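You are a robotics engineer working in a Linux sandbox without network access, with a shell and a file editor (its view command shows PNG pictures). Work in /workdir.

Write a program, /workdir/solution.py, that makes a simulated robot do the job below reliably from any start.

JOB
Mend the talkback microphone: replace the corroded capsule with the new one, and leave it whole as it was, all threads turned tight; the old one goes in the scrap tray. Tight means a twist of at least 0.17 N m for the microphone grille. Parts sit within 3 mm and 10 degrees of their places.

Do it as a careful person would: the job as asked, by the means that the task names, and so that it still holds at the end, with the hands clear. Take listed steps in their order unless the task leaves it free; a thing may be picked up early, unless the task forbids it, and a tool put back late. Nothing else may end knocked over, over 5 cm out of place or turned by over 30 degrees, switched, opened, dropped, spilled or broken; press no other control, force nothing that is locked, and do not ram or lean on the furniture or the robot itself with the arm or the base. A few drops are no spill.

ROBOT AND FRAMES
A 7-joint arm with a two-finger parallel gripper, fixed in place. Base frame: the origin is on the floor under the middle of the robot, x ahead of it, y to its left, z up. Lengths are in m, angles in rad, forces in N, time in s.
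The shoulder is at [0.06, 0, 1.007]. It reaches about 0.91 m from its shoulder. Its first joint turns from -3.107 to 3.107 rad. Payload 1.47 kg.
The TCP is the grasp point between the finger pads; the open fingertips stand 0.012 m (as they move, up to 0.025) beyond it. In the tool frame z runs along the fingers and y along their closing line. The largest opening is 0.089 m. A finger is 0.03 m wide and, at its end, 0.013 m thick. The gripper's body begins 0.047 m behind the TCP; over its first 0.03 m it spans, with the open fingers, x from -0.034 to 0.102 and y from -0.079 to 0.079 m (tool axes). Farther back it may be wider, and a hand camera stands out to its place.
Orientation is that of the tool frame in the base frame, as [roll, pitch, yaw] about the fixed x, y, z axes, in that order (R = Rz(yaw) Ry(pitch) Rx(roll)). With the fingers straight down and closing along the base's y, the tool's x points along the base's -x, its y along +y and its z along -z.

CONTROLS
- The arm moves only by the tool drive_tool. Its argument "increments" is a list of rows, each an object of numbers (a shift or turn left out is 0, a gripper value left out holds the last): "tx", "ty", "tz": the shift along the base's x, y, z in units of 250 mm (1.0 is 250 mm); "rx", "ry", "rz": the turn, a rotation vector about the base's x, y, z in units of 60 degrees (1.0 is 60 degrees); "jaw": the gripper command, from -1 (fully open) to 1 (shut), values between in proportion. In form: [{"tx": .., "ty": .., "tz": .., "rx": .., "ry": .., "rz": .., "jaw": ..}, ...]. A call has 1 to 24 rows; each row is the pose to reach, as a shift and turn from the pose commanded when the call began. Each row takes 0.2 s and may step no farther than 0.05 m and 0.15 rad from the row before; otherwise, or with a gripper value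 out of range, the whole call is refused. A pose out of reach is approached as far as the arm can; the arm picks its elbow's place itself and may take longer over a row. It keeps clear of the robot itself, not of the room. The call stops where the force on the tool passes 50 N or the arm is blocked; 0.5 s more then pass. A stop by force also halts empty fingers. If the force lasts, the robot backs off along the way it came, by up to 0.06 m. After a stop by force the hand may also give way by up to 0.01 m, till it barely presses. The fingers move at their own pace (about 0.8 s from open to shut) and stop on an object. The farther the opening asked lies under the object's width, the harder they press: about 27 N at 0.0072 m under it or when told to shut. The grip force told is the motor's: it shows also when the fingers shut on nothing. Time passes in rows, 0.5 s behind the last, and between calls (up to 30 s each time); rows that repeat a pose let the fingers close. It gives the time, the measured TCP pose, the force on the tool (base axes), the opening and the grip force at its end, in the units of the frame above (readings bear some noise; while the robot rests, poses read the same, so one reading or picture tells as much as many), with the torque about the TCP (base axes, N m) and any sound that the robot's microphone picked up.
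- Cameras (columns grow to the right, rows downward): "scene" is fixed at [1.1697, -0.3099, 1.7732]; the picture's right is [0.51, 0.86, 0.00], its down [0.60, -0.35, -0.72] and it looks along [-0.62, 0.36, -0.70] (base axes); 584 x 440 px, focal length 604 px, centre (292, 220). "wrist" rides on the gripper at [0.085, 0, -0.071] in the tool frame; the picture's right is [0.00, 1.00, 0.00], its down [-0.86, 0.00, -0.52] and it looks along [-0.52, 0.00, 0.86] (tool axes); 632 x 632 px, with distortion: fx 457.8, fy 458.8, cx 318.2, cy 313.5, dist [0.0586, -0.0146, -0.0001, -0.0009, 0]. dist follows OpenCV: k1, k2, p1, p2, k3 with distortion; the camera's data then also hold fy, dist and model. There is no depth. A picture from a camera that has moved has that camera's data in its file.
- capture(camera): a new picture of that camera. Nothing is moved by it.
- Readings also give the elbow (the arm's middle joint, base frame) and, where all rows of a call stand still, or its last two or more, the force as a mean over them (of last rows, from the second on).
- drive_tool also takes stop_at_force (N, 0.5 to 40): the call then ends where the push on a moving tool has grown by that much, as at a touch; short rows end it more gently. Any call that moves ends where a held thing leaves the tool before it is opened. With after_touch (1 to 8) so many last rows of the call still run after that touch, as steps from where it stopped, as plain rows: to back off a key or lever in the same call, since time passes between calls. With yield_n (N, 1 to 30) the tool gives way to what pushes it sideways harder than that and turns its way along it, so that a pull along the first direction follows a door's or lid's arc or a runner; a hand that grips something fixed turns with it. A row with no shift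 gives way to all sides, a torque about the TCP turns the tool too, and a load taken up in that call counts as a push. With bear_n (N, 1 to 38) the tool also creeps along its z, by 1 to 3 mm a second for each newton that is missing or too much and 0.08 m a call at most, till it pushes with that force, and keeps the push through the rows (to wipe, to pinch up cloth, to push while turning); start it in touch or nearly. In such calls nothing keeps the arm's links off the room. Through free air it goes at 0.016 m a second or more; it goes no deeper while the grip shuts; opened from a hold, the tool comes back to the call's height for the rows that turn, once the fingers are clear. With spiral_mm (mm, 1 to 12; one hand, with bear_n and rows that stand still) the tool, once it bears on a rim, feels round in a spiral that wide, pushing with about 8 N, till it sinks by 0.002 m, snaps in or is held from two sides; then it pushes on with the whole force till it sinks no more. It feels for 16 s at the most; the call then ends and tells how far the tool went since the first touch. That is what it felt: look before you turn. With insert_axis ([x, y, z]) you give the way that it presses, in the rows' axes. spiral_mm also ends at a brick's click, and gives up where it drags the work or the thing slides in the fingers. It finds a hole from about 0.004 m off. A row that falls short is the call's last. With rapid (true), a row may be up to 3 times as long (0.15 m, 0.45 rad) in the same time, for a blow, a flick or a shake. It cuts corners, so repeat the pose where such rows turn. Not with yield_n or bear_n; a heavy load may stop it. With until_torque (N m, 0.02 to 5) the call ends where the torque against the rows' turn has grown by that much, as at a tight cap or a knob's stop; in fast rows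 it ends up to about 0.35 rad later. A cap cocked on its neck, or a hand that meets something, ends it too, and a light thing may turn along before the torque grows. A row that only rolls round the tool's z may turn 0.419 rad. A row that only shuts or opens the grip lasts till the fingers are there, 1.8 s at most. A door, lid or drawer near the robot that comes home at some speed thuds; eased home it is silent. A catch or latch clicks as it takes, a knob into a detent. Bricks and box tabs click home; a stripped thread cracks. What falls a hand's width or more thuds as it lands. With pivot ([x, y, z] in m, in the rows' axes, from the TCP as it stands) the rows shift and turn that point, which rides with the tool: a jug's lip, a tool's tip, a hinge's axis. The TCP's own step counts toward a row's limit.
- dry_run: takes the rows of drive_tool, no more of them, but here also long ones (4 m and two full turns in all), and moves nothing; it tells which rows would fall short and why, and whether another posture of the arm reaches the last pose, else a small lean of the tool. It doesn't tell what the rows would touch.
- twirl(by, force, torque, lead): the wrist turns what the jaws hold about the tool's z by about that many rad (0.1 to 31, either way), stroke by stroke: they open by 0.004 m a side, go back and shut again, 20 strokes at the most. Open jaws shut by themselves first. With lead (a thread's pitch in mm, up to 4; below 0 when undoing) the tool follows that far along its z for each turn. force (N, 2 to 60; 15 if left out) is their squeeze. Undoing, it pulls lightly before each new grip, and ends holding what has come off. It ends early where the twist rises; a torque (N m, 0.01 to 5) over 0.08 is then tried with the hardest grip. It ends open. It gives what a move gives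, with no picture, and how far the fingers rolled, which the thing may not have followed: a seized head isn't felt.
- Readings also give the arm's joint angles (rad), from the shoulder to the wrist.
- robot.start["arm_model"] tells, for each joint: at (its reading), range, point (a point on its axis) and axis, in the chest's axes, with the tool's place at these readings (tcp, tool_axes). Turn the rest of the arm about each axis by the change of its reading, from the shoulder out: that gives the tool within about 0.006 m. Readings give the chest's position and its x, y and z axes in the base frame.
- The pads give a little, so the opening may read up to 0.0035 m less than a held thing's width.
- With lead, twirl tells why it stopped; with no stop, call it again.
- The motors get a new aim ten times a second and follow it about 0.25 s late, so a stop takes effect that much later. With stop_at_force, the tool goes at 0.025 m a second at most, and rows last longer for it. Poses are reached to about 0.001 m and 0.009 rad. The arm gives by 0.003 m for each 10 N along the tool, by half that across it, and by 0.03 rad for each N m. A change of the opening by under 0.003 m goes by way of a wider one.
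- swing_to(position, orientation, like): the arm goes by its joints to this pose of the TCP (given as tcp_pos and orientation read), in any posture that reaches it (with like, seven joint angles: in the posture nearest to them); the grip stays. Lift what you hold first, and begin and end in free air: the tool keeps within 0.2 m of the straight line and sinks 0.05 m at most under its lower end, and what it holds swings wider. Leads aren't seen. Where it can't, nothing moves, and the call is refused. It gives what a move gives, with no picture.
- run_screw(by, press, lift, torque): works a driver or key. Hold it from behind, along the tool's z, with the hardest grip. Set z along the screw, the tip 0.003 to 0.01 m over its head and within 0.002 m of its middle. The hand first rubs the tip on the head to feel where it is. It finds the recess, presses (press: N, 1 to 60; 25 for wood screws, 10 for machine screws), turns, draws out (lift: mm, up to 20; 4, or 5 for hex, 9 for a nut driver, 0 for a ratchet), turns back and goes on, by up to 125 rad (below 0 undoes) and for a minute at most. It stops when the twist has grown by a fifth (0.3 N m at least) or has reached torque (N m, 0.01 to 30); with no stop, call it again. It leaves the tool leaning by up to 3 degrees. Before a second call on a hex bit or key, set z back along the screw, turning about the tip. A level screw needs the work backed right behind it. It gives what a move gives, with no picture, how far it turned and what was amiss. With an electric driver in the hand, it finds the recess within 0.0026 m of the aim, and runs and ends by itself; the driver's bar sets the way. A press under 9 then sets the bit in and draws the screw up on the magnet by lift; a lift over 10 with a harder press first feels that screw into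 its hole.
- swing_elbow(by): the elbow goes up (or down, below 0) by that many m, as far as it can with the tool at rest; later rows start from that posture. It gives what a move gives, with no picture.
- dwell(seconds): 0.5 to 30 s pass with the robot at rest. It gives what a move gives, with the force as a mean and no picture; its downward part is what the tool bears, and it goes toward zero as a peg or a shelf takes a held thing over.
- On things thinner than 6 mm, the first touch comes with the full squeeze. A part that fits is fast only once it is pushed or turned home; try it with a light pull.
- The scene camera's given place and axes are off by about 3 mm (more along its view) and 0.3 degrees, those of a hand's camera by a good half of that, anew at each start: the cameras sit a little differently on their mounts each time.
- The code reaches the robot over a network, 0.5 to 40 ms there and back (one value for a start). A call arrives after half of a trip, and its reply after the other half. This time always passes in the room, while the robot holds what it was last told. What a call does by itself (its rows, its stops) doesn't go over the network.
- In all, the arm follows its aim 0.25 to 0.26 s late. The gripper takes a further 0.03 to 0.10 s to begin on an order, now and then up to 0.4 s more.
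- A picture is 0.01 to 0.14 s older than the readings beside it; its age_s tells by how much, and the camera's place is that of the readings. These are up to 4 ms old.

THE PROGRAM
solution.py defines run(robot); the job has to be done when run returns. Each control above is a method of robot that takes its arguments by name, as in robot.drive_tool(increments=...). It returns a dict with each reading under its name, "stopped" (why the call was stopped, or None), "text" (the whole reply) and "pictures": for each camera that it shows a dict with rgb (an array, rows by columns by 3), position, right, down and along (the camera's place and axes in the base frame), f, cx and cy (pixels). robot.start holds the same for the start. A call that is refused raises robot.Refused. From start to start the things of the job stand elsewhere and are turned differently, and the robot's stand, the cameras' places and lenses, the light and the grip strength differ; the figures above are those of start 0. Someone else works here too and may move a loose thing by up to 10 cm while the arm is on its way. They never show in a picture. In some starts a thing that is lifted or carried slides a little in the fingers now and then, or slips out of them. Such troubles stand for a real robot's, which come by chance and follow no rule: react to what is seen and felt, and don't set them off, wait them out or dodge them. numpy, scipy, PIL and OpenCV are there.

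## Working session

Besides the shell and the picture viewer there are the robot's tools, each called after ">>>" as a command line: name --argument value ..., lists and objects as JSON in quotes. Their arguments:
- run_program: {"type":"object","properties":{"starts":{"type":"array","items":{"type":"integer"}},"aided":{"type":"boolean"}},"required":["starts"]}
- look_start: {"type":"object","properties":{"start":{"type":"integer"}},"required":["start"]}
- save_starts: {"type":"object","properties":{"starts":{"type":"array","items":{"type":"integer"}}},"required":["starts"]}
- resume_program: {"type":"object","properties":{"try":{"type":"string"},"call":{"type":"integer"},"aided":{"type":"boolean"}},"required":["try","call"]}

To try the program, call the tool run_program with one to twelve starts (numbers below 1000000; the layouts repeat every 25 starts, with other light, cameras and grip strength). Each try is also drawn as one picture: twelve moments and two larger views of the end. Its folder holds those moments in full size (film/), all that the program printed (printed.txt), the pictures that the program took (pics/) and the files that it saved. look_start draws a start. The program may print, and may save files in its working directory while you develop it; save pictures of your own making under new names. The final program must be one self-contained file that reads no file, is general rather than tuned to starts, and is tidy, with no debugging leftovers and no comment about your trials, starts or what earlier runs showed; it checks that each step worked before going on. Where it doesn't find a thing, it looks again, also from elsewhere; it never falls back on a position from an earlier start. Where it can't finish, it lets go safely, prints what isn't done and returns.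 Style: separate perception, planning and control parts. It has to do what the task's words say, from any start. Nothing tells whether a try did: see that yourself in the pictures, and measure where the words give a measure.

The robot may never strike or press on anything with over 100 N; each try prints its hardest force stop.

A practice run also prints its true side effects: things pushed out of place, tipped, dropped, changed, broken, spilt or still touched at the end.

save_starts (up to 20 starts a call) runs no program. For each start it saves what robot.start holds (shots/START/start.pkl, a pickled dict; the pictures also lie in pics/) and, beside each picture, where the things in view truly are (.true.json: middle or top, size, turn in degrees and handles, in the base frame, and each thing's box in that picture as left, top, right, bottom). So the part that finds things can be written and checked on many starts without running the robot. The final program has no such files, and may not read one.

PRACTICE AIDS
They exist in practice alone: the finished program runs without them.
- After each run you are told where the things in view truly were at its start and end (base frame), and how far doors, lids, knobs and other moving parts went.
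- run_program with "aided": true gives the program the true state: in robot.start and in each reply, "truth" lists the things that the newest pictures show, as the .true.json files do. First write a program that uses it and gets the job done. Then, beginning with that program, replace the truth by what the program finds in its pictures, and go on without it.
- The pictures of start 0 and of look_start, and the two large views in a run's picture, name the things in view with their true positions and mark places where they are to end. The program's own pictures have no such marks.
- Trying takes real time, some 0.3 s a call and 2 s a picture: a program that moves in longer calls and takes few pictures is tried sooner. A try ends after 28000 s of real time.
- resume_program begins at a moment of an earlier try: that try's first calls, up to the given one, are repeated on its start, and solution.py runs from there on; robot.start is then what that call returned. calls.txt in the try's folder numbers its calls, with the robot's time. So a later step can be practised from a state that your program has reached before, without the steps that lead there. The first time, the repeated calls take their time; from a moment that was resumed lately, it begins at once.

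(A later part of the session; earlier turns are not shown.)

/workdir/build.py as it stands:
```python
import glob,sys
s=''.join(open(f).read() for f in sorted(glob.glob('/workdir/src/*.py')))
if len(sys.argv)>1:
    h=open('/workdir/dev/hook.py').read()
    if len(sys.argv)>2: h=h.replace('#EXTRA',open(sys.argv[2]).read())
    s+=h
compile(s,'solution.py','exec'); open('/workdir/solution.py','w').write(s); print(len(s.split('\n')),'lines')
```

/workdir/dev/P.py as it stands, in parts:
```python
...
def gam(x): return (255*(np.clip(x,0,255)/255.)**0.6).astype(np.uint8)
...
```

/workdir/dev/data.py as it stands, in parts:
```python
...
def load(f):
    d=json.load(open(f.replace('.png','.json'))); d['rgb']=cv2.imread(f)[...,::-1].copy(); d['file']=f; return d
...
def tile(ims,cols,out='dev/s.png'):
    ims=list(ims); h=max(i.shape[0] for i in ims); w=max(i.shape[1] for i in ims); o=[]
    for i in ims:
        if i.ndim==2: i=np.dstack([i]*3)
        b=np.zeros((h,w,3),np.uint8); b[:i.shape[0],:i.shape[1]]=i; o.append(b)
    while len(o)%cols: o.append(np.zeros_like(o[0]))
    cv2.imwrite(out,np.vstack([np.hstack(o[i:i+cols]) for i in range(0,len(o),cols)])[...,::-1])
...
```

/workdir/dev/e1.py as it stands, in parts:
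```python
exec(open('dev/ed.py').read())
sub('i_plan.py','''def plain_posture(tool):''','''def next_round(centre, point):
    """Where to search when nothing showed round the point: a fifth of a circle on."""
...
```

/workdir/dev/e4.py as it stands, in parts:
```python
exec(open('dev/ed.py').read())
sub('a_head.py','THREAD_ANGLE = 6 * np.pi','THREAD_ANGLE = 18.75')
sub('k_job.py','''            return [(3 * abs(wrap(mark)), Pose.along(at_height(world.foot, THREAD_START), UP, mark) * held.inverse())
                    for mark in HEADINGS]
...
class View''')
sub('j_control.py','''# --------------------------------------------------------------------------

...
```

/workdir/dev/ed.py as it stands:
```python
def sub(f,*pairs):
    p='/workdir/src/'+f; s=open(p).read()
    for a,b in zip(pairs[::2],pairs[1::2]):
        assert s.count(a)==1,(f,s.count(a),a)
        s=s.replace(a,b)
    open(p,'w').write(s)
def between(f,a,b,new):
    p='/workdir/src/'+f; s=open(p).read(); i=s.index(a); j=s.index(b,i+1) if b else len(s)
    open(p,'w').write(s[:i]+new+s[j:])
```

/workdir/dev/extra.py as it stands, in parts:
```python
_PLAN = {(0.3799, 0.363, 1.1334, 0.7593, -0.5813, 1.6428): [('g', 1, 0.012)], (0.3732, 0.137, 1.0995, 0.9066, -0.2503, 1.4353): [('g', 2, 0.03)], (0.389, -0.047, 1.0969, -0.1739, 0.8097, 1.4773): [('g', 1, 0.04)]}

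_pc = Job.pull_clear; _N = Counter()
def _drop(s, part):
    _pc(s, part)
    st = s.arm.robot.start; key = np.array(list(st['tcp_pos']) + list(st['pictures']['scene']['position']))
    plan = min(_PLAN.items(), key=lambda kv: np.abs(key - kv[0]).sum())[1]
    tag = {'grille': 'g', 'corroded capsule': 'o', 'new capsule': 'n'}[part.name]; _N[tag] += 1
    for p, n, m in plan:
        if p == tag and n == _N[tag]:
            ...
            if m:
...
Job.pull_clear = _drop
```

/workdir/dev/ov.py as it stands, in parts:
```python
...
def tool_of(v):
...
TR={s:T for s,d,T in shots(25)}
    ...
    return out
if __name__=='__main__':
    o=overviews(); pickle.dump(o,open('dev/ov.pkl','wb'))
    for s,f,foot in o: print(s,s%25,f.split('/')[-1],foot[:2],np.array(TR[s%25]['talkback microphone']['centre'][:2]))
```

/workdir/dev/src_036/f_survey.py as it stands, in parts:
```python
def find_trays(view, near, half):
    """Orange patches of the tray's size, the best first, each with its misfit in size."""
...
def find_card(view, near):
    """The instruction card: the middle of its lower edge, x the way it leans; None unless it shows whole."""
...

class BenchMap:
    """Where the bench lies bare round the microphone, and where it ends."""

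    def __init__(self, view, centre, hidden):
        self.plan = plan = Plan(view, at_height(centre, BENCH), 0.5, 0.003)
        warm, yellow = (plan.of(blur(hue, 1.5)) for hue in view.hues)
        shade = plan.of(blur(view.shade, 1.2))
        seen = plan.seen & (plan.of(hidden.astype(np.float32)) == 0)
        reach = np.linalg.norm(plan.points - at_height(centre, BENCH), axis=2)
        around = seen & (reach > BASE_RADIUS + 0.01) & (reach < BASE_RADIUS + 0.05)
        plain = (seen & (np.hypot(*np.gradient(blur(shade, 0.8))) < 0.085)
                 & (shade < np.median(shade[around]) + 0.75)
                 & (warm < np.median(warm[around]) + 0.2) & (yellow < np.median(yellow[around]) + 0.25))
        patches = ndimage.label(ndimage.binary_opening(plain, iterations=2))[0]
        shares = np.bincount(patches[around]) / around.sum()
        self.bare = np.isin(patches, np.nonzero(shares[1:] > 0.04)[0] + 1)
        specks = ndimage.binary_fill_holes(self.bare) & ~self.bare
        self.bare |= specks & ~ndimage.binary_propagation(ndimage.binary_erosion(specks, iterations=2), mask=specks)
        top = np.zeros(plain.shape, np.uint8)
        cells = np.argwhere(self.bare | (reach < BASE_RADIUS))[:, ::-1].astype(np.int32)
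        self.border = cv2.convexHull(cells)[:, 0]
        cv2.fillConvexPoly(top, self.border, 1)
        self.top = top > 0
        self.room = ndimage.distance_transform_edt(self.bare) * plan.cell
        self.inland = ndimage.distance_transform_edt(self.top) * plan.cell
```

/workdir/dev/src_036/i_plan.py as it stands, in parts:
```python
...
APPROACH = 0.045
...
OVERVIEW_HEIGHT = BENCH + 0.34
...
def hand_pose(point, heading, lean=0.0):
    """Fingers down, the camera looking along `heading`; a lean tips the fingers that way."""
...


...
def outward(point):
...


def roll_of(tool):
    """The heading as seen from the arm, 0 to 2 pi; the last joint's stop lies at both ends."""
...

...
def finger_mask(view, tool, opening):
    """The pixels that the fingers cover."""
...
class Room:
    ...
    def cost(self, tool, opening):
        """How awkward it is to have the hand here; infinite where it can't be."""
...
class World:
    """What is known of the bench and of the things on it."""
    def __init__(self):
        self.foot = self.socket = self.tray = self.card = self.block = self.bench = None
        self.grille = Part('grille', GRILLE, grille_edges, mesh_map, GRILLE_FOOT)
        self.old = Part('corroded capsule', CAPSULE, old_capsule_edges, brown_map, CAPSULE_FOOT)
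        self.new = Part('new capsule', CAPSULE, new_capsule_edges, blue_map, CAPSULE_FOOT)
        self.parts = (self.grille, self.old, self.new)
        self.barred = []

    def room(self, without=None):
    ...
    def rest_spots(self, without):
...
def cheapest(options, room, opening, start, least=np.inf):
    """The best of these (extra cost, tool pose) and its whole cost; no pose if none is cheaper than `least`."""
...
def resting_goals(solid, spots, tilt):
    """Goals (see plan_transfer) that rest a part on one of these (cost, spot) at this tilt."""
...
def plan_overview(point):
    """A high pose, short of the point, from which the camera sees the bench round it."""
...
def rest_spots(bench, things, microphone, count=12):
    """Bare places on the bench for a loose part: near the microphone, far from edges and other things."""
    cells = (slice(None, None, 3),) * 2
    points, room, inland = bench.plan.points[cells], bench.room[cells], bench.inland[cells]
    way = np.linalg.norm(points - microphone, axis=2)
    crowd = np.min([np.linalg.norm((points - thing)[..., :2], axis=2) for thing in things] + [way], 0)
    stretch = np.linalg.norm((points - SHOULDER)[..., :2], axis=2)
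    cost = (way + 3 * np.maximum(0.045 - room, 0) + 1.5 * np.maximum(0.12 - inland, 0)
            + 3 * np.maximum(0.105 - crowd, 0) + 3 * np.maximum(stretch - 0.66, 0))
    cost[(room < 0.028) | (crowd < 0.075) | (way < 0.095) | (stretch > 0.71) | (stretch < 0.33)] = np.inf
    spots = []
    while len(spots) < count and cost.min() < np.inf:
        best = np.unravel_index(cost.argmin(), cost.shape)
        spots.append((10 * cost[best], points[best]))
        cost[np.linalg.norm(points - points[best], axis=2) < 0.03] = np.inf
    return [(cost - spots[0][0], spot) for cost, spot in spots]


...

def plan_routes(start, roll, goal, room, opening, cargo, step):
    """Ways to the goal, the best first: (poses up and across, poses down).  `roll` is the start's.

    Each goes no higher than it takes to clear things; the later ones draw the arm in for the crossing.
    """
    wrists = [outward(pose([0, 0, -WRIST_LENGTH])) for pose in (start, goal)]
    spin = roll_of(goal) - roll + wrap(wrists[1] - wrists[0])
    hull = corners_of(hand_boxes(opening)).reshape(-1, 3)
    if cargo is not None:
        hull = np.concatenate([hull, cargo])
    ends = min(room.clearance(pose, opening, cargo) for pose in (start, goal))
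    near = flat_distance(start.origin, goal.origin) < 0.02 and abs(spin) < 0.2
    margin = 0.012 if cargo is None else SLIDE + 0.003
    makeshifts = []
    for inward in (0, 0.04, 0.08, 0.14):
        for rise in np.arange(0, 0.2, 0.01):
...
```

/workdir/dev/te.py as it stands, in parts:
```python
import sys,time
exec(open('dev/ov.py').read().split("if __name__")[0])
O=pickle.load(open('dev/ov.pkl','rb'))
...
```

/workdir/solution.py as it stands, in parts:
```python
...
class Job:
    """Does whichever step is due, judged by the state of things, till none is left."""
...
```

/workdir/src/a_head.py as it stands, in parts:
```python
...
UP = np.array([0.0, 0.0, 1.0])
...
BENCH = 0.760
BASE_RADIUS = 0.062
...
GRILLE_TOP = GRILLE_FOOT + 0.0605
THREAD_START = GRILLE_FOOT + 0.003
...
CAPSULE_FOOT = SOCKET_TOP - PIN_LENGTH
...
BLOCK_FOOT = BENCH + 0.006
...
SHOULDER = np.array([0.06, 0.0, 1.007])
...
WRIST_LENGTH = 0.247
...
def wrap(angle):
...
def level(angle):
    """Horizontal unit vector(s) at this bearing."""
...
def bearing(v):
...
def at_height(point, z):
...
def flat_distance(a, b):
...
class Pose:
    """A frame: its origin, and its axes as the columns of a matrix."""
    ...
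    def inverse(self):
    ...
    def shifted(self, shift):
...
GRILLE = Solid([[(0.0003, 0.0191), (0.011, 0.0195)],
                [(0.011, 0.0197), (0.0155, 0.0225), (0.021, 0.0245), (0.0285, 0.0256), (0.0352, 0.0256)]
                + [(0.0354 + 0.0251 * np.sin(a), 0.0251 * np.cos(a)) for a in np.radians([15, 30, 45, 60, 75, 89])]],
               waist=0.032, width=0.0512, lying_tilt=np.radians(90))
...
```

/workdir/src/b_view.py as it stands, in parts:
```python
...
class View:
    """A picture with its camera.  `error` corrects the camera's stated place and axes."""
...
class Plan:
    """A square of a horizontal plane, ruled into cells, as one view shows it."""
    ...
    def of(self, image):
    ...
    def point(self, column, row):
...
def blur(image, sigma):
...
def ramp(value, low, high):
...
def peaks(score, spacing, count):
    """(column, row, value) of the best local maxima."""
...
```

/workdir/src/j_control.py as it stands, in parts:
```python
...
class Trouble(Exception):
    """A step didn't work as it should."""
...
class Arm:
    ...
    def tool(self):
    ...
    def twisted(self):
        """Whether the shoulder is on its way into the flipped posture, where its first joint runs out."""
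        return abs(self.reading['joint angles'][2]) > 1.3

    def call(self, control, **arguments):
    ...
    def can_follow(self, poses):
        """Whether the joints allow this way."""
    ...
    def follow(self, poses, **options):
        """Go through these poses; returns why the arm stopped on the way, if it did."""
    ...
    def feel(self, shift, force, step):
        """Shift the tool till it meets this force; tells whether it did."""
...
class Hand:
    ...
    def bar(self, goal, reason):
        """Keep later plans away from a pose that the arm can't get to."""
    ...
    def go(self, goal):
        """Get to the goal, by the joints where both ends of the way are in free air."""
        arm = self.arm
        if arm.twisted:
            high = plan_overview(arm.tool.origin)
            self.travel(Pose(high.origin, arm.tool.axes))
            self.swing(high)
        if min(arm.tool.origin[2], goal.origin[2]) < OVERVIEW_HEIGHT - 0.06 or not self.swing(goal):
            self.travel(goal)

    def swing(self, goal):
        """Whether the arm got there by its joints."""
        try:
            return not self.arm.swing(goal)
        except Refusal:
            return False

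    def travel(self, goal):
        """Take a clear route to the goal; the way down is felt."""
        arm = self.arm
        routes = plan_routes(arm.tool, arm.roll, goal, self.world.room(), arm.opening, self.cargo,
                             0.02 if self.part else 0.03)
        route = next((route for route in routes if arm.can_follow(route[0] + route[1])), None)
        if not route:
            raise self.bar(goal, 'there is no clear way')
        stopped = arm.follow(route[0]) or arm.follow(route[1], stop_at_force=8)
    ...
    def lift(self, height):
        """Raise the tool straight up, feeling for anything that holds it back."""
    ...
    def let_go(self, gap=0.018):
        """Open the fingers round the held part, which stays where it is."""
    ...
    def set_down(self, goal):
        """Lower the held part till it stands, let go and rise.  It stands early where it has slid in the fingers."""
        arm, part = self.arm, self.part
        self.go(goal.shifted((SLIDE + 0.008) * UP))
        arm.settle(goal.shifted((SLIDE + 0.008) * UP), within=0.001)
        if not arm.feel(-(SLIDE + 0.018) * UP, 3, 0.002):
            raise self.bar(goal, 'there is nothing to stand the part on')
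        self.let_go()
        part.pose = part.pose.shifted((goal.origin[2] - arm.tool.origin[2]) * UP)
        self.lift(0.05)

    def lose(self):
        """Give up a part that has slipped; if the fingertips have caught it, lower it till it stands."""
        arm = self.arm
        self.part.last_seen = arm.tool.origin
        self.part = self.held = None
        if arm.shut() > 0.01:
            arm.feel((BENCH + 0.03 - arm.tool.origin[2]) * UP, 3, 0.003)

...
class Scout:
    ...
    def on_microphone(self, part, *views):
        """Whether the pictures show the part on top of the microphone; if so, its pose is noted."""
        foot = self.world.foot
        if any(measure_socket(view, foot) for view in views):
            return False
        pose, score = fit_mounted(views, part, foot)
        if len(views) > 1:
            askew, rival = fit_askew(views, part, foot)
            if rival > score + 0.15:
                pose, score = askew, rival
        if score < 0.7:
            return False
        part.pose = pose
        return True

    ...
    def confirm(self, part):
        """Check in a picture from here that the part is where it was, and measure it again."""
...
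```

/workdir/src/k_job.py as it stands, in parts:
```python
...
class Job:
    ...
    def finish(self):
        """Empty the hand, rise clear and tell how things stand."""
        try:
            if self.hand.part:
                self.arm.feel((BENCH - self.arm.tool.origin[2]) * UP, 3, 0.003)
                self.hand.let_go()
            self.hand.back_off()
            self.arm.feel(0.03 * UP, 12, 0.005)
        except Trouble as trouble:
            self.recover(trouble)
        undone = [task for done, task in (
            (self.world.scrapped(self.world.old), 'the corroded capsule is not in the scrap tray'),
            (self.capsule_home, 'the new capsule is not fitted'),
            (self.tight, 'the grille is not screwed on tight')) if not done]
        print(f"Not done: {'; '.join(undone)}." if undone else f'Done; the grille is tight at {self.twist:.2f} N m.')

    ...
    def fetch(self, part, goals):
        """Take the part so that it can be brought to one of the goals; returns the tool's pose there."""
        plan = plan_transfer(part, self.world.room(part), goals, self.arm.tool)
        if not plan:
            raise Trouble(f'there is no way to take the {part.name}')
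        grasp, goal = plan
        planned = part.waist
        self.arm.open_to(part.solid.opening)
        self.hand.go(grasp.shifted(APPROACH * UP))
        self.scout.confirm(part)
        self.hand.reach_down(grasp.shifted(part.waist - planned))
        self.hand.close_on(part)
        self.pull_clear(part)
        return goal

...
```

```bash
cd /workdir; cp -r src dev/src_039; python3 - <<'E'
exec(open('dev/ed.py').read())
between('f_survey.py','class BenchMap:',None,'''def find_brinks(plan, slope, centre):
    """(point, outward normal) of the steps in brightness that run straight for longer than any thing on the bench."""
    offsets, along = np.arange(BASE_RADIUS - 0.01, 0.3, plan.cell), np.arange(-0.36, 0.36, 0.006)
    normals = level(np.radians(np.arange(360)))
    lengths = []
    for normal in normals:
        tangent = np.cross(UP, normal)
        points = centre + offsets[:, None, None] * normal + along[:, None] * tangent
        cells = ((points - plan.corner)[..., :2] / plan.cell).astype(np.float32)
        slopes = cv2.remap(slope, cells, None, cv2.INTER_LINEAR)
        across, aslant = np.abs(slopes @ normal[:2]), np.abs(slopes @ tangent[:2])
        lengths.append(0.006 * (ramp(across, 0.02, 0.06) * (across > 3 * aslant)).sum(1))
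    return [(centre + offsets[column] * normals[row], normals[row])
            for column, row, length in peaks(np.array(lengths), 15, 8) if length > 0.315]


class BenchMap:
    """Round the microphone: how much bare bench there is at each place (room), and how far its edge is (inland)."""

    def __init__(self, view, centre, hidden):
        centre = at_height(centre, BENCH)
        self.plan = plan = Plan(view, centre, 0.5, 0.003)
        warm, yellow = (plan.of(blur(hue, 1.5)) for hue in view.hues)
        shade = plan.of(blur(view.shade, 1.2))
        slope = np.dstack(np.gradient(blur(shade, 0.8))[::-1])
        seen = plan.seen & (plan.of(hidden.astype(np.float32)) == 0)
        self.inland = np.full(seen.shape, np.inf)
        for brink in find_brinks(plan, slope * ndimage.binary_erosion(seen, iterations=3)[..., None], centre):
            self.end_at(*brink)
        seen &= self.inland > 0
        reach = np.linalg.norm(plan.points - centre, axis=2)
        around = seen & (reach > BASE_RADIUS + 0.01) & (reach < BASE_RADIUS + 0.05)
        plain = (seen & (np.linalg.norm(slope, axis=2) < 0.085) & (shade < np.median(shade[around]) + 0.75)
                 & (warm < np.median(warm[around]) + 0.2) & (yellow < np.median(yellow[around]) + 0.25))
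        patches = ndimage.label(ndimage.binary_opening(plain, iterations=2))[0]
        shares = np.bincount(patches[around]) / around.sum()
        bare = np.isin(patches, np.nonzero(shares[1:] > 0.04)[0] + 1)
        specks = ndimage.binary_fill_holes(bare) & ~bare
        bare |= specks & ~ndimage.binary_propagation(ndimage.binary_erosion(specks, iterations=2), mask=specks)
        self.room = ndimage.distance_transform_edt(bare) * plan.cell
        cells = np.argwhere(bare | (reach < BASE_RADIUS))[:, ::-1].astype(np.int32)
        known = cv2.fillConvexPoly(np.zeros(bare.shape, np.uint8), cv2.convexHull(cells), 1)
        self.inland = np.minimum(self.inland, ndimage.distance_transform_edt(known) * plan.cell + 0.04)

    def end_at(self, point, normal):
        """Take it that the bench ends at the line through this point."""
        self.inland = np.minimum(self.inland, (point - self.plan.points) @ normal)
''')
sub('i_plan.py','''    cost = (way + 3 * np.maximum(0.045 - room, 0) + 1.5 * np.maximum(0.12 - inland, 0)
            + 3 * np.maximum(0.105 - crowd, 0) + 3 * np.maximum(stretch - 0.66, 0))
    cost[(room < 0.028) | (crowd < 0.075) | (way < 0.095) | (stretch > 0.71) | (stretch < 0.33)] = np.inf
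''','''    cost = (way + 3 * np.maximum(0.045 - room, 0) + 4 * np.maximum(0.14 - inland, 0)
            + 3 * np.maximum(0.105 - crowd, 0) + 2 * np.maximum(stretch - 0.66, 0))
    cost[(np.minimum(room, inland) < 0.028) | (crowd < 0.075) | (way < 0.095)] = np.inf
    cost[(stretch > 0.71) | (stretch < 0.33)] = np.inf
''')
E
cat > dev/tb2.py <<'E'
import sys
exec(open('dev/ov.py').read().split("if __name__")[0])
O=pickle.load(open('dev/ov.pkl','rb'))
lo,hi=int(sys.argv[1]),int(sys.argv[2])
ims=[]
for s,f,foot in O[lo:hi]:
    v=View(load(f)); t=tool_of(v); T=TR[s%25]
    b=BenchMap(v,foot,finger_mask(v,t,.089))
    w=World(); w.foot=foot; w.bench=b; w.card=find_card(v,foot)
    tr=[x for x,m in find_trays(v,foot,.35) if m<.025]; w.tray=tr[0] if tr else None
    w.block=np.array(T['new capsule']['centre']); w.new.pose=Pose.along(at_height(w.block,BLOCK_FOOT)); w.old.pose=Pose.along(at_height(foot,CAPSULE_FOOT))
    start=hand_pose(at_height(foot,.895),outward(foot)+5.73); held=start.inverse()*Pose.along(at_height(foot,THREAD_START))
    sp=w.rest_spots(w.grille)
    c,goal=cheapest(resting_goals(GRILLE,sp,0)(held),w.room(),GRILLE.width+.018,start)
    bare=b.room>0
    im=gam(b.plan.of(v.rgb))*b.plan.seen[...,None]; ov=im.copy(); ov[bare]=(0.8*ov[bare]+[0,50,0]).astype(np.uint8)
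    px=lambda p: tuple(((np.asarray(p)[:2]-b.plan.corner[:2])/.003).astype(int))
    for lv,col in((0,(0,255,255)),(.1,(0,120,255))):
        cs=cv2.findContours((b.inland>lv+(.041 if lv==0 else 0)).astype(np.uint8),cv2.RETR_EXTERNAL,cv2.CHAIN_APPROX_SIMPLE)[0]; cv2.drawContours(ov,cs,-1,col,1)
    for k,(cc,p) in enumerate(sp): cv2.circle(ov,px(p),1,(255,0,0),-1)
    cv2.circle(ov,px(goal.origin),8,(255,0,255),1)
    cv2.circle(ov,px(SHOULDER),int(.71/.003),(255,255,0),1)
    x,y=px(goal.origin)
    cv2.putText(ov,f'{s} L{s%25} in{b.inland[y,x]:.3f}',(44,54),0,.5,(255,255,255),1)
    print(s,s%25,'inland %.3f room %.3f r %.3f cost %.2f n %d'%(b.inland[y,x],b.room[y,x],flat_distance(goal.origin,SHOULDER),c,len(sp)))
    ims.append(ov[40:-30,40:-30])
tile(ims,int(sys.argv[3]) if len(sys.argv)>3 else 6)
E
python3 dev/tb2.py 0 36 7
```

```text
100 0 inland 0.187 room 0.031 r 0.661 cost 0.15 n 12
101 1 inland 0.172 room 0.030 r 0.685 cost 1.06 n 7
102 2 inland 0.174 room 0.037 r 0.708 cost 0.65 n 12
103 3 inland 0.195 room 0.042 r 0.683 cost 0.09 n 12
104 4 inland 0.091 room 0.036 r 0.668 cost 0.03 n 12
105 5 inland 0.151 room 0.045 r 0.639 cost 0.06 n 12
106 6 inland 0.171 room 0.043 r 0.669 cost 0.02 n 12
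107 7 inland 0.193 room 0.033 r 0.688 cost 0.63 n 12
108 8 inland 0.151 room 0.034 r 0.691 cost 0.09 n 4
109 9 inland 0.161 room 0.045 r 0.653 cost 0.06 n 12
110 10 inland 0.205 room 0.036 r 0.668 cost 0.08 n 12
111 11 inland 0.139 room 0.040 r 0.522 cost 0.03 n 12
112 12 inland 0.138 room 0.049 r 0.598 cost 0.01 n 12
113 13 inland 0.151 room 0.032 r 0.580 cost 1.50 n 8
114 14 inland 0.151 room 0.036 r 0.700 cost 1.19 n 12
115 15 inland 0.208 room 0.033 r 0.706 cost 1.42 n 12
116 16 inland 0.151 room 0.030 r 0.691 cost 0.77 n 2
117 17 inland 0.180 room 0.030 r 0.706 cost 0.87 n 10
118 18 inland 0.127 room 0.039 r 0.708 cost 0.60 n 8
119 19 inland 0.183 room 0.038 r 0.657 cost 0.27 n 12
120 20 inland 0.171 room 0.039 r 0.670 cost 0.08 n 9
121 21 inland 0.150 room 0.047 r 0.565 cost 0.03 n 12
122 22 inland 0.115 room 0.034 r 0.660 cost 0.18 n 12
123 23 inland 0.203 room 0.041 r 0.683 cost 0.02 n 12
1024 24 inland 0.166 room 0.045 r 0.606 cost 0.07 n 12
10347 22 inland 0.110 room 0.028 r 0.647 cost 0.40 n 12
21119 19 inland 0.176 room 0.043 r 0.659 cost 0.07 n 12
2318 18 inland 0.125 room 0.035 r 0.703 cost 0.42 n 12
35208 8 inland 0.142 room 0.032 r 0.686 cost 0.09 n 3
3771 21 inland 0.151 room 0.028 r 0.589 cost 0.26 n 12
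4402 2 inland 0.181 room 0.034 r 0.710 cost 0.71 n 12
5160 10 inland 0.200 room 0.036 r 0.649 cost 0.09 n 12
6913 13 inland 0.191 room 0.040 r 0.709 cost 0.62 n 7
7255 5 inland 0.143 room 0.046 r 0.598 cost 0.06 n 12
8629 4 inland 0.126 room 0.032 r 0.686 cost 0.07 n 12
9041 16 inland 0.154 room 0.028 r 0.693 cost 0.57 n 3
```

View /workdir/dev/s.png

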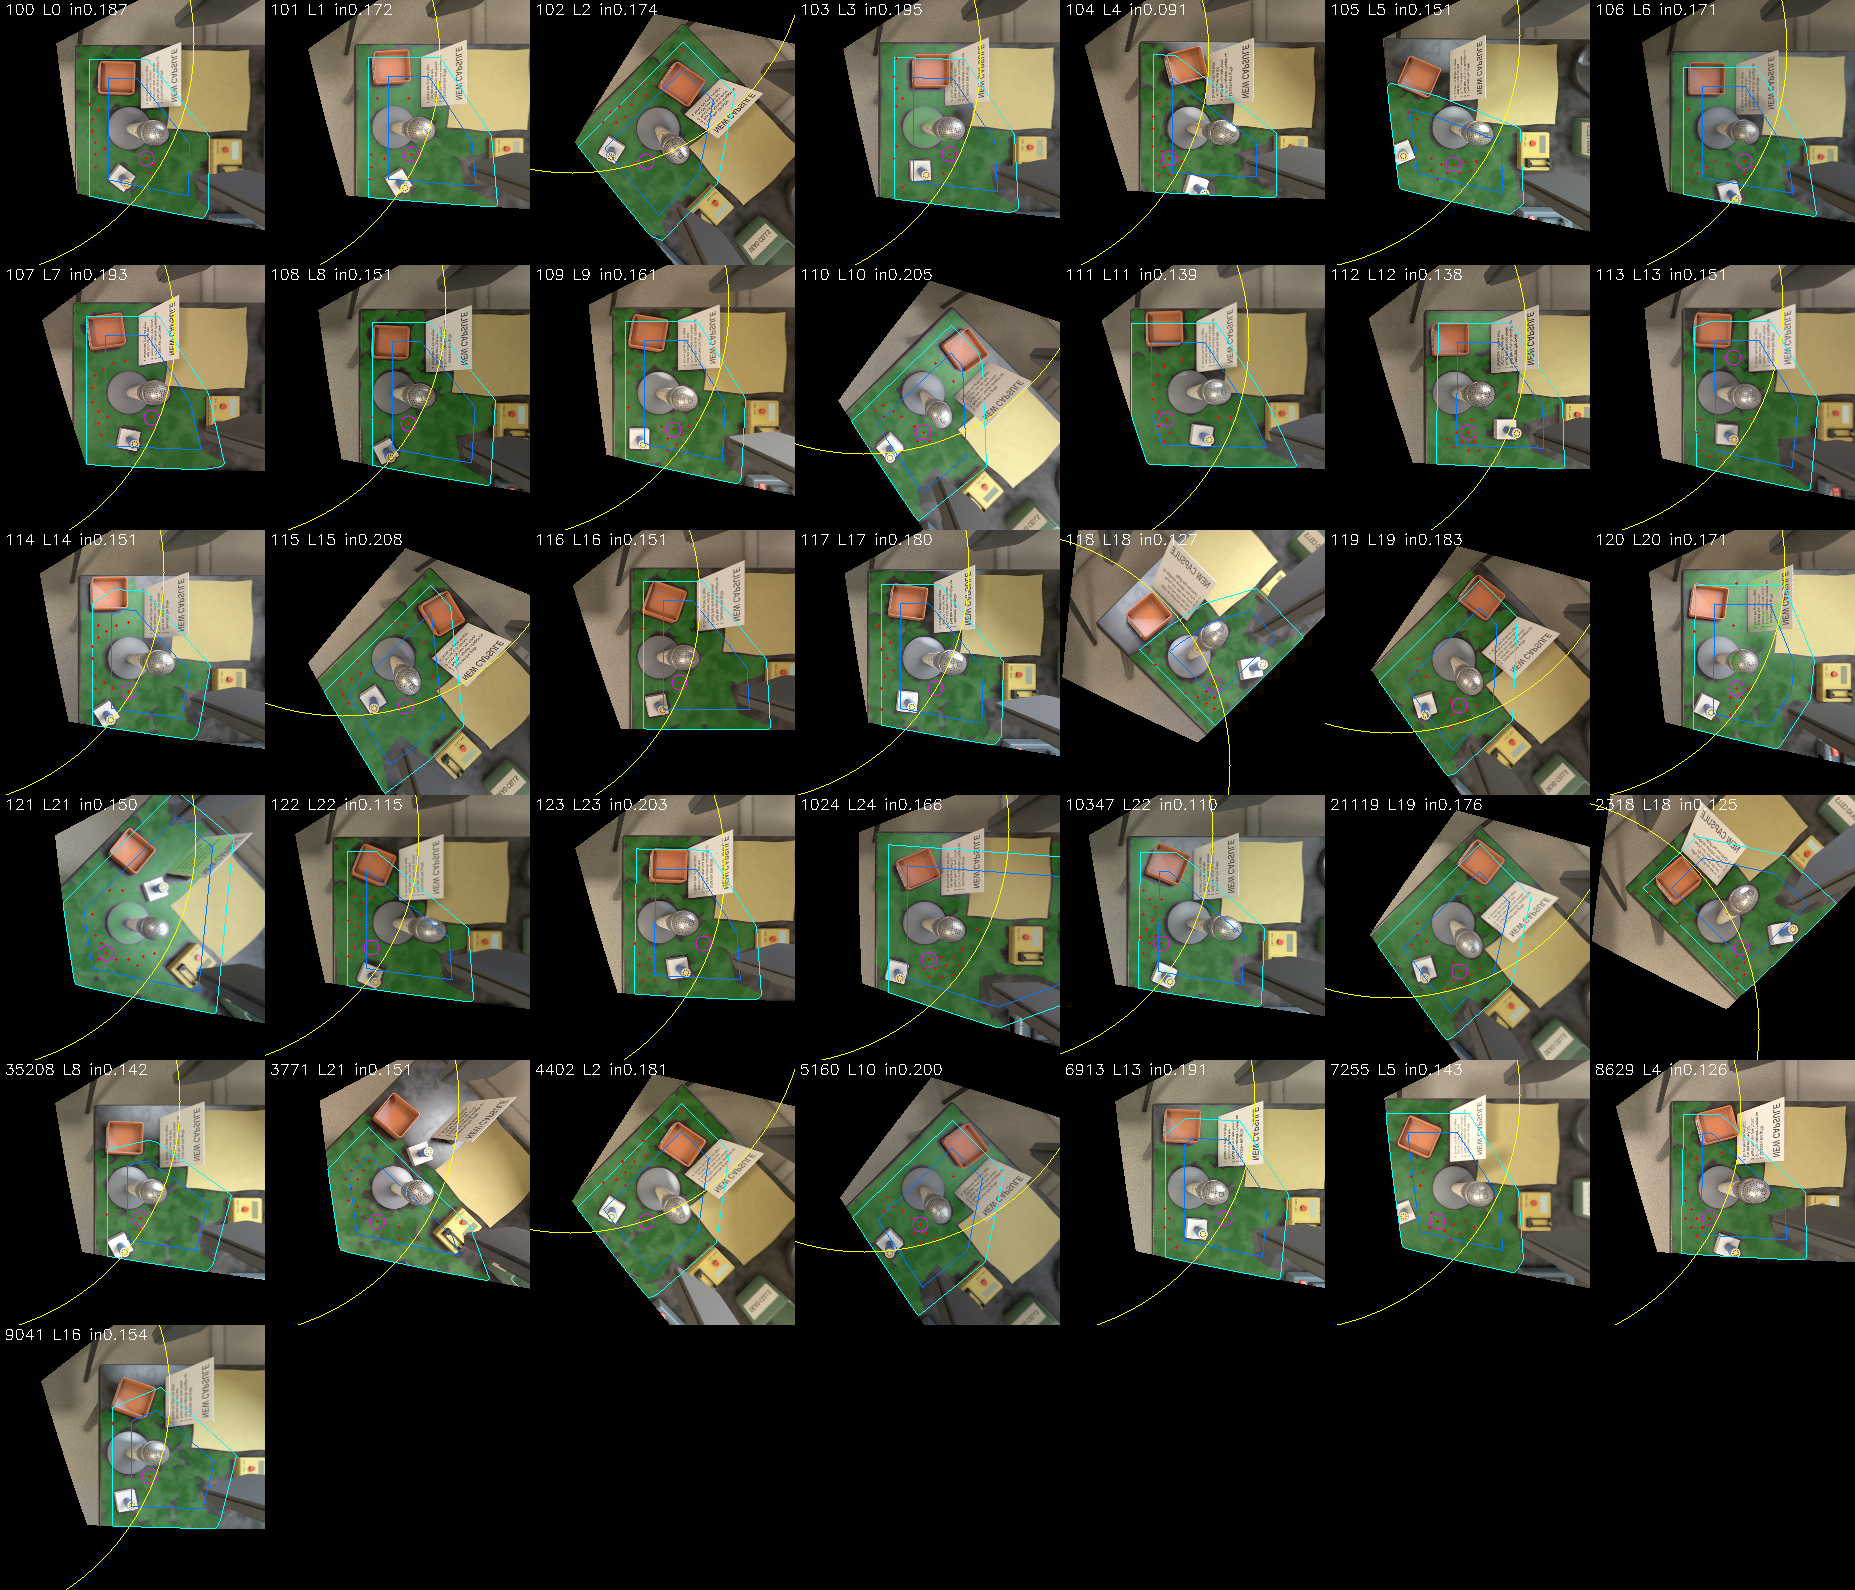

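```bash
cd /workdir; python3 - <<'E'
exec(open('dev/ed.py').read())
sub('i_plan.py','''    cost = (way + 3 * np.maximum(0.045 - room, 0) + 4 * np.maximum(0.14 - inland, 0)
            + 3 * np.maximum(0.105 - crowd, 0) + 2 * np.maximum(stretch - 0.66, 0))
    cost[(np.minimum(room, inland) < 0.028) | (crowd < 0.075) | (way < 0.095)] = np.inf
    cost[(stretch > 0.71) | (stretch < 0.33)] = np.inf
''','''    cost = (way + np.interp(room, [0.018, 0.028, 0.045], [0.6, 0.05, 0]) + np.interp(inland, [0, 0.13], [0.52, 0])
            + np.interp(crowd, [0.06, 0.075, 0.105], [0.6, 0.09, 0]) + np.interp(stretch, [0.66, 0.71], [0, 0.12]))
    cost[(room < 0.018) | (inland < 0.028) | (crowd < 0.06) | (way < 0.095)] = np.inf
    cost[(stretch > 0.71) | (stretch < 0.33)] = np.inf
''')
sub('j_control.py','''        """Whether the shoulder is on its way into the flipped posture, where its first joint runs out."""
        return abs(self.reading['joint angles'][2]) > 1.3
''','''        """Whether the shoulder or the wrist has got into a flipped posture, where joints soon run out."""
        _, _, upper_arm, _, forearm, wrist, _ = self.reading['joint angles']
        return abs(upper_arm) > 1.3 or (abs(forearm) > np.pi / 2 and wrist < -0.3)
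''','''        arm = self.arm
        if arm.twisted:
            high = plan_overview(arm.tool.origin)
            self.travel(Pose(high.origin, arm.tool.axes))
            self.swing(high)
        if min(arm.tool.origin[2], goal.origin[2]) < OVERVIEW_HEIGHT - 0.06 or not self.swing(goal):
            self.travel(goal)

    def swing(self, goal):
        """Whether the arm got there by its joints."""
        try:
            return not self.arm.swing(goal)
        except Refusal:
            return False

    def travel(self, goal):
        """Take a clear route to the goal; the way down is felt."""
        arm = self.arm
        routes = plan_routes(arm.tool, arm.roll, goal, self.world.room(), arm.opening, self.cargo,
                             0.02 if self.part else 0.03)
        route = next((route for route in routes if arm.can_follow(route[0] + route[1])), None)
        if not route:
''','''        if self.arm.twisted:
            self.untwist()
        if not self.swing(goal):
            self.travel(goal)

    def untwist(self):
        """Rise into free air and swing back into the plain posture."""
        arm = self.arm
        high = plan_overview(arm.tool.origin)
        if self.route_to(Pose(high.origin, arm.tool.axes)):
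            self.travel(Pose(high.origin, arm.tool.axes))
        else:
            arm.feel((high.origin[2] - arm.tool.origin[2]) * UP, 9, 0.012)
        self.swing(high)

    def swing(self, goal):
        """Whether the arm got there by its joints, which it tries only high above the bench."""
        try:
            return min(self.arm.tool.origin[2], goal.origin[2]) > OVERVIEW_HEIGHT - 0.06 and not self.arm.swing(goal)
        except Refusal:
            return False

    def route_to(self, goal):
        """The best clear route that the joints allow, or None."""
        arm = self.arm
        routes = plan_routes(arm.tool, arm.roll, goal, self.world.room(), arm.opening, self.cargo,
                             0.02 if self.part else 0.03)
        return next((route for route in routes if arm.can_follow(route[0] + route[1])), None)

    def travel(self, goal):
        """Take a clear route to the goal; the way down is felt."""
        arm, route = self.arm, self.route_to(goal)
        if not route:
''','''            raise self.bar(goal, 'there is nothing to stand the part on')
''','''            foot = self.world.foot
            away = level(bearing(goal.origin - foot))
            self.world.bench.end_at(goal.origin - 0.01 * away, away)
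            raise Trouble('there is nothing to stand the part on')
''','''    def lose(self):
''','''    def unload(self):
        """Lower the held part, here or else over the tray, and let go only once it rests on something."""
        arm = self.arm
        for place in filter(None, (arm.tool, self.world.tray)):
            if flat_distance(place.origin, arm.tool.origin) > 0.01:
                self.go(Pose(at_height(place.origin, BENCH + 0.12), arm.tool.axes))
            if arm.feel((BENCH - arm.tool.origin[2]) * UP, 3, 0.003):
                return self.let_go()
            self.lift(0.12)

    def lose(self):
''')
sub('k_job.py','''                self.arm.feel((BENCH - self.arm.tool.origin[2]) * UP, 3, 0.003)
                self.hand.let_go()
''','''                self.hand.unload()
''','''        self.hand.go(grasp.shifted(APPROACH * UP))
        self.scout.confirm(part)
''','''        self.hand.go(grasp.shifted(APPROACH * UP))
        if self.arm.twisted:
            self.hand.go(grasp.shifted(APPROACH * UP))
        self.scout.confirm(part)
''')
E
python3 dev/tb2.py 0 36 7 | awk '{printf "%s L%s in %s rm %s r %s c %s n %s | ", $1,$2,$4,$6,$8,$10,$12; if (NR%3==0) print ""}'; python3 build.py; python3 dev/lint.py | head -4
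```

```text
100 L0 in 0.187 rm 0.031 r 0.661 c 0.15 n 12 | 101 L1 in 0.163 rm 0.027 r 0.677 c 1.20 n 12 | 102 L2 in 0.174 rm 0.037 r 0.708 c 0.65 n 12 | 
103 L3 in 0.195 rm 0.042 r 0.683 c 0.09 n 12 | 104 L4 in 0.091 rm 0.036 r 0.668 c 0.03 n 12 | 105 L5 in 0.151 rm 0.045 r 0.639 c 0.06 n 12 | 
106 L6 in 0.130 rm 0.033 r 0.586 c 0.05 n 12 | 107 L7 in 0.121 rm 0.034 r 0.531 c 0.73 n 12 | 108 L8 in 0.151 rm 0.034 r 0.691 c 0.09 n 10 | 
109 L9 in 0.161 rm 0.045 r 0.653 c 0.06 n 12 | 110 L10 in 0.202 rm 0.028 r 0.657 c 0.09 n 12 | 111 L11 in 0.133 rm 0.045 r 0.514 c 0.01 n 12 | 
112 L12 in 0.138 rm 0.043 r 0.594 c 0.06 n 12 | 113 L13 in 0.151 rm 0.032 r 0.580 c 1.50 n 12 | 114 L14 in 0.124 rm 0.036 r 0.597 c 0.68 n 12 | 
115 L15 in 0.135 rm 0.028 r 0.548 c 1.43 n 12 | 116 L16 in 0.151 rm 0.030 r 0.691 c 0.77 n 11 | 117 L17 in 0.180 rm 0.030 r 0.706 c 0.87 n 12 | 
118 L18 in 0.127 rm 0.039 r 0.708 c 0.60 n 12 | 119 L19 in 0.183 rm 0.038 r 0.657 c 0.27 n 12 | 120 L20 in 0.171 rm 0.039 r 0.670 c 0.08 n 12 | 
121 L21 in 0.150 rm 0.047 r 0.565 c 0.03 n 12 | 122 L22 in 0.115 rm 0.034 r 0.660 c 0.18 n 12 | 123 L23 in 0.206 rm 0.028 r 0.672 c 0.02 n 12 | 
1024 L24 in 0.166 rm 0.045 r 0.606 c 0.07 n 12 | 10347 L22 in 0.110 rm 0.028 r 0.647 c 0.40 n 12 | 21119 L19 in 0.176 rm 0.043 r 0.659 c 0.07 n 12 | 
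2318 L18 in 0.125 rm 0.035 r 0.703 c 0.42 n 12 | 35208 L8 in 0.142 rm 0.032 r 0.686 c 0.09 n 7 | 3771 L21 in 0.151 rm 0.028 r 0.589 c 0.26 n 12 | 
4402 L2 in 0.181 rm 0.034 r 0.710 c 0.71 n 12 | 5160 L10 in 0.200 rm 0.036 r 0.649 c 0.09 n 12 | 6913 L13 in 0.203 rm 0.028 r 0.705 c 0.45 n 12 | 
7255 L5 in 0.143 rm 0.046 r 0.598 c 0.05 n 12 | 8629 L4 in 0.096 rm 0.045 r 0.662 c 0.03 n 12 | 9041 L16 in 0.154 rm 0.028 r 0.693 c 0.57 n 8 | 
2184 lines
unused []
long []
trail [] blank3 []
gap 862 class Calibration: |         self.inland 
```

```bash
cd /workdir; head -c 60 src/g_calib.py; printf '\n\n' >> src/f_survey.py; python3 build.py; python3 dev/lint.py | head -4; cat >> solution.py <<'E'


def run(robot):
    job = Job(robot); w = job.world; w.foot = np.array([.566, .258, BENCH]); a = job.arm
    print(a.tool.origin.round(3), a.reading['joint angles'], a.twisted, a.opening)
    goal = hand_pose([.48, .188, .86], outward(np.array([.48, .188, .86])) + 2.0)
    job.hand.go(goal)
    print(a.tool.origin.round(3), a.reading['joint angles'], a.twisted, a.opening)
E
```

```text
class Calibration:
    """Learns how the wrist camera reall2186 lines
unused []
long []
trail [] blank3 [859]
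[(20, '# The bench and the parts.  Heights on a part count from its own foot.'), (49, '# The robot.'), (55, 'SLIDE = 0.022  # how far a held part may slide in the fingers'), (173, '# Perception'), (900, '# Planning'), (1284, '# Control'), (1850, '# The job'), (1934, '# Taking and putting down.'), (1987, '# The steps of the repair.')]
```

>>> resume_program --try "039_start3771" --call 330

```text
start 3771: the program crashed; ended at 505 s after 6 calls; force stops 0; side effects: none; picture: runs/043_start3771/film.png
truly, at the start (base frame, m): talkback microphone middle [0.566, 0.258, 0.812], turned -38.0 degrees; new capsule middle [0.644, 0.159, 0.786], turned 0.0 degrees; microphone grille middle [0.566, 0.258, 0.884], turned -38.0 degrees; talk scrap top [0.571, 0.052, 0.764], turned -50.0 degrees; scrap tray middle [0.571, 0.052, 0.773], turned -50.0 degrees
truly, at the end (base frame, m): talkback microphone middle [0.566, 0.258, 0.812], turned -38.0 degrees; new capsule middle [0.566, 0.258, 0.878], turned -38.0 degrees; microphone grille middle [0.292, 0.271, 0.79], turned 144.0 degrees; corroded capsule middle [0.572, 0.054, 0.784], turned -14.0 degrees; talk scrap top [0.571, 0.052, 0.764], turned -50.0 degrees; scrap tray middle [0.571, 0.052, 0.773], turned -50.0 degrees; white capsule block middle [0.643, 0.159, 0.767], turned -20.0 degrees
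truly, parts that move: tester key slides from 0 (shut) to 2 (open) mm: -0 at the start, -0 to -0 on the way, -0 at the end
[0.431 0.111 0.835] [-0.11, 0.428, 0.52, 1.943, 2.855, -0.841, 0.946] True 0.0695
solution.py:60: RuntimeWarning: invalid value encountered in divide
  return v / np.linalg.norm(v, axis=-1, keepdims=True)
Traceback (most recent call last):
  File "solution.py", line 1354, in call
    self.reading = getattr(self.robot, control)(**arguments)
                   ~~~~~~~~~~~~~~~~~~~~~~~~~~~~^^^^^^^^^^^^^
Refused: row 1 steps farther than a row can; nothing moved

During handling of the above exception, another exception occurred:

Traceback (most recent call last):
  File "solution.py", line 2192, in run
    job.hand.go(goal)
    ~~~~~~~~~~~^^^^^^
  File "solution.py", line 1496, in go
    self.untwist()
    ~~~~~~~~~~~~^^
  File "solution.py", line 1505, in untwist
    self.travel(Pose(high.origin, arm.tool.axes))
    ~~~~~~~~~~~^^^^^^^^^^^^^^^^^^^^^^^^^^^^^^^^^^
  File "solution.py", line 1529, in travel
    stopped = arm.follow(route[0]) or arm.follow(route[1], stop_at_force=8)
                                      ~~~~~~~~~~^^^^^^^^^^^^^^^^^^^^^^^^^^^
  File "solution.py", line 1385, in follow
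    stopped = self.drive(rows_through(start, leg), **options)
  File "solution.py", line 1365, in drive
    return self.call('drive_tool', increments=rows, **options)
           ~~~~~~~~~^^^^^^^^^^^^^^^^^^^^^^^^^^^^^^^^^^^^^^^^^^
  File "solution.py", line 1356, in call
    raise Refusal(f'a move was refused: {refusal}')
<run_path>.Refusal: a move was refused: row 1 steps farther than a row can; nothing moved
```

```bash
cd /workdir; python3 - <<'E'
exec(open('dev/ed.py').read())
s=open('src/f_survey.py').read().rstrip('\n')+'\n\n'; open('src/f_survey.py','w').write(s)
sub('a_head.py','return v / np.linalg.norm(v, axis=-1, keepdims=True)','return v / np.maximum(np.linalg.norm(v, axis=-1, keepdims=True), 1e-12)')
sub('i_plan.py','''def plan_routes(start, roll, goal, room, opening, cargo, step):
    """Ways to the goal, the best first: (poses up and across, poses down).  `roll` is the start's.

    Each goes no higher than it takes to clear things; the later ones draw the arm in for the crossing.
    """
    wrists = [outward(pose([0, 0, -WRIST_LENGTH])) for pose in (start, goal)]
    spin = roll_of(goal) - roll + wrap(wrists[1] - wrists[0])
''','''def plan_spin(start, roll, goal):
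    """The change of heading from start (at this roll) to goal that keeps the last joint off its stop."""
    wrists = [outward(pose([0, 0, -WRIST_LENGTH])) for pose in (start, goal)]
    return roll_of(goal) - roll + wrap(wrists[1] - wrists[0])


def plan_routes(start, goal, spin, room, opening, cargo, step):
    """Ways to the goal, the best first: (poses up and across, poses down).

    Each goes no higher than it takes to clear things; the later ones draw the arm in for the crossing.
    """
''')
between('j_control.py','''        if self.arm.twisted:
            self.untwist()''','''        if not route:
''','''        if self.arm.twisted:
            self.untwist()
        if min(self.arm.tool.origin[2], goal.origin[2]) < OVERVIEW_HEIGHT - 0.06 or not self.swing(goal):
            self.travel(goal)

    def untwist(self):
        """Rise toward free air as far as the joints allow, and swing back into the plain posture."""
        arm = self.arm
        high = plan_overview(arm.tool.origin)
        for way, _ in itertools.islice(self.routes(Pose(high.origin, arm.tool.axes), 0), 1):
            arm.follow(way)
        if arm.tool.origin[2] > GRILLE_TOP + 0.07:
            self.swing(high)

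    def swing(self, goal):
        """Whether the arm got there by its joints."""
        try:
            return not self.arm.swing(goal)
        except Refusal:
            return False

    def routes(self, goal, spin):
        arm = self.arm
        return plan_routes(arm.tool, goal, spin, self.world.room(), arm.opening, self.cargo, 0.02 if self.part else 0.03)

    def travel(self, goal):
        """Take a clear route to the goal; the way down is felt."""
        arm = self.arm
        routes = self.routes(goal, plan_spin(arm.tool, arm.roll, goal))
        route = next((route for route in routes if arm.can_follow(route[0] + route[1])), None)
''')
sub('j_control.py','''        for way, _ in itertools.islice(self.routes(Pose(high.origin, arm.tool.axes), 0), 1):
            arm.follow(way)
''','''        if route := next(self.routes(Pose(high.origin, arm.tool.axes), 0), None):
            arm.follow(route[0])
''','''        return plan_routes(arm.tool, goal, spin, self.world.room(), arm.opening, self.cargo, 0.02 if self.part else 0.03)
''','''        step = 0.02 if self.part else 0.03
        return plan_routes(arm.tool, goal, spin, self.world.room(), arm.opening, self.cargo, step)
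''')
E
python3 build.py; python3 dev/lint.py | head -3; cat > dev/t_untw.py <<'E'


def run(robot):
    job = Job(robot); w = job.world; w.foot = np.array([.566, .258, BENCH]); a = job.arm
    c = a.call
    def call(control, **k):
        s = c(control, **k); print(control, a.tool.origin.round(3), a.reading['joint angles'], s); return s
    a.call = call
    print(a.tool.origin.round(3), a.reading['joint angles'], a.twisted, a.opening)
    goal = hand_pose([.48, .188, .86], outward(np.array([.48, .188, .86])) + 2.0)
    job.hand.go(goal)
    print(a.tool.origin.round(3), a.reading['joint angles'], a.twisted, a.opening)
E
cat dev/t_untw.py >> solution.py
```

```text
2188 lines
unused []
long []
trail [] blank3 []
```

>>> resume_program --try "039_start3771" --call 330

```text
start 3771: the program ran to its end; ended at 522 s after 8 calls; force stops 0; side effects: none; picture: runs/044_start3771/film.png
truly, at the start (base frame, m): talkback microphone middle [0.566, 0.258, 0.812], turned -38.0 degrees; new capsule middle [0.644, 0.159, 0.786], turned 0.0 degrees; microphone grille middle [0.566, 0.258, 0.884], turned -38.0 degrees; talk scrap top [0.571, 0.052, 0.764], turned -50.0 degrees; scrap tray middle [0.571, 0.052, 0.773], turned -50.0 degrees
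truly, at the end (base frame, m): talkback microphone middle [0.566, 0.258, 0.812], turned -38.0 degrees; new capsule middle [0.566, 0.258, 0.878], turned -38.0 degrees; microphone grille middle [0.292, 0.271, 0.79], turned 144.0 degrees; scrap tray middle [0.571, 0.052, 0.773], turned -50.0 degrees; white capsule block middle [0.643, 0.159, 0.767], turned -20.0 degrees; tester key middle [0.759, 0.356, 0.782], slid to -0.0 (shut 0.0, open 0.002); battery tester middle [0.75, 0.382, 0.775], turned 45.0 degrees; duster middle [0.862, 0.215, 0.76]; battery charger middle [0.601, 0.573, 0.778], turned 45.0 degrees
truly, parts that move: tester key slides from 0 (shut) to 2 (open) mm: -0 at the start, -0 to -0 on the way, -0 at the end
[0.431 0.111 0.835] [-0.11, 0.428, 0.52, 1.943, 2.855, -0.841, 0.946] True 0.0697
drive_tool [0.378 0.094 1.1  ] [-0.929, 0.075, 1.299, 1.634, 3.065, -1.487, 0.756] None
swing_to [0.376 0.095 1.1  ] [0.379, -0.497, -0.065, 2.126, -0.03, 1.51, -2.51] None
drive_tool [0.451 0.157 1.1  ] [0.049, -0.194, 0.293, 1.855, 0.059, 1.477, -0.012] None
drive_tool [0.48  0.189 1.101] [0.016, -0.061, 0.391, 1.721, 0.024, 1.477, 1.127] None
drive_tool [0.481 0.187 0.99 ] [0.021, -0.049, 0.387, 2.026, 0.021, 1.159, 1.122] None
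drive_tool [0.48  0.187 0.878] [0.037, 0.089, 0.386, 2.217, -0.044, 0.843, 1.173] None
drive_tool [0.479 0.187 0.859] [0.042, 0.122, 0.382, 2.239, -0.063, 0.789, 1.189] None
[0.479 0.187 0.859] [0.042, 0.122, 0.382, 2.239, -0.063, 0.789, 1.189] False 0.0697
```

```bash
cd /workdir; python3 dev/mkdrop.py 32:g:1:0.04 18:g:2:0 16:g:2:0 21:g:1:0.03 8:g:2:0.02 14:n:1:0 13:g:2:0 23:g:2:0 && python3 build.py dev dev/extra.py
```

```text
2268 lines
```

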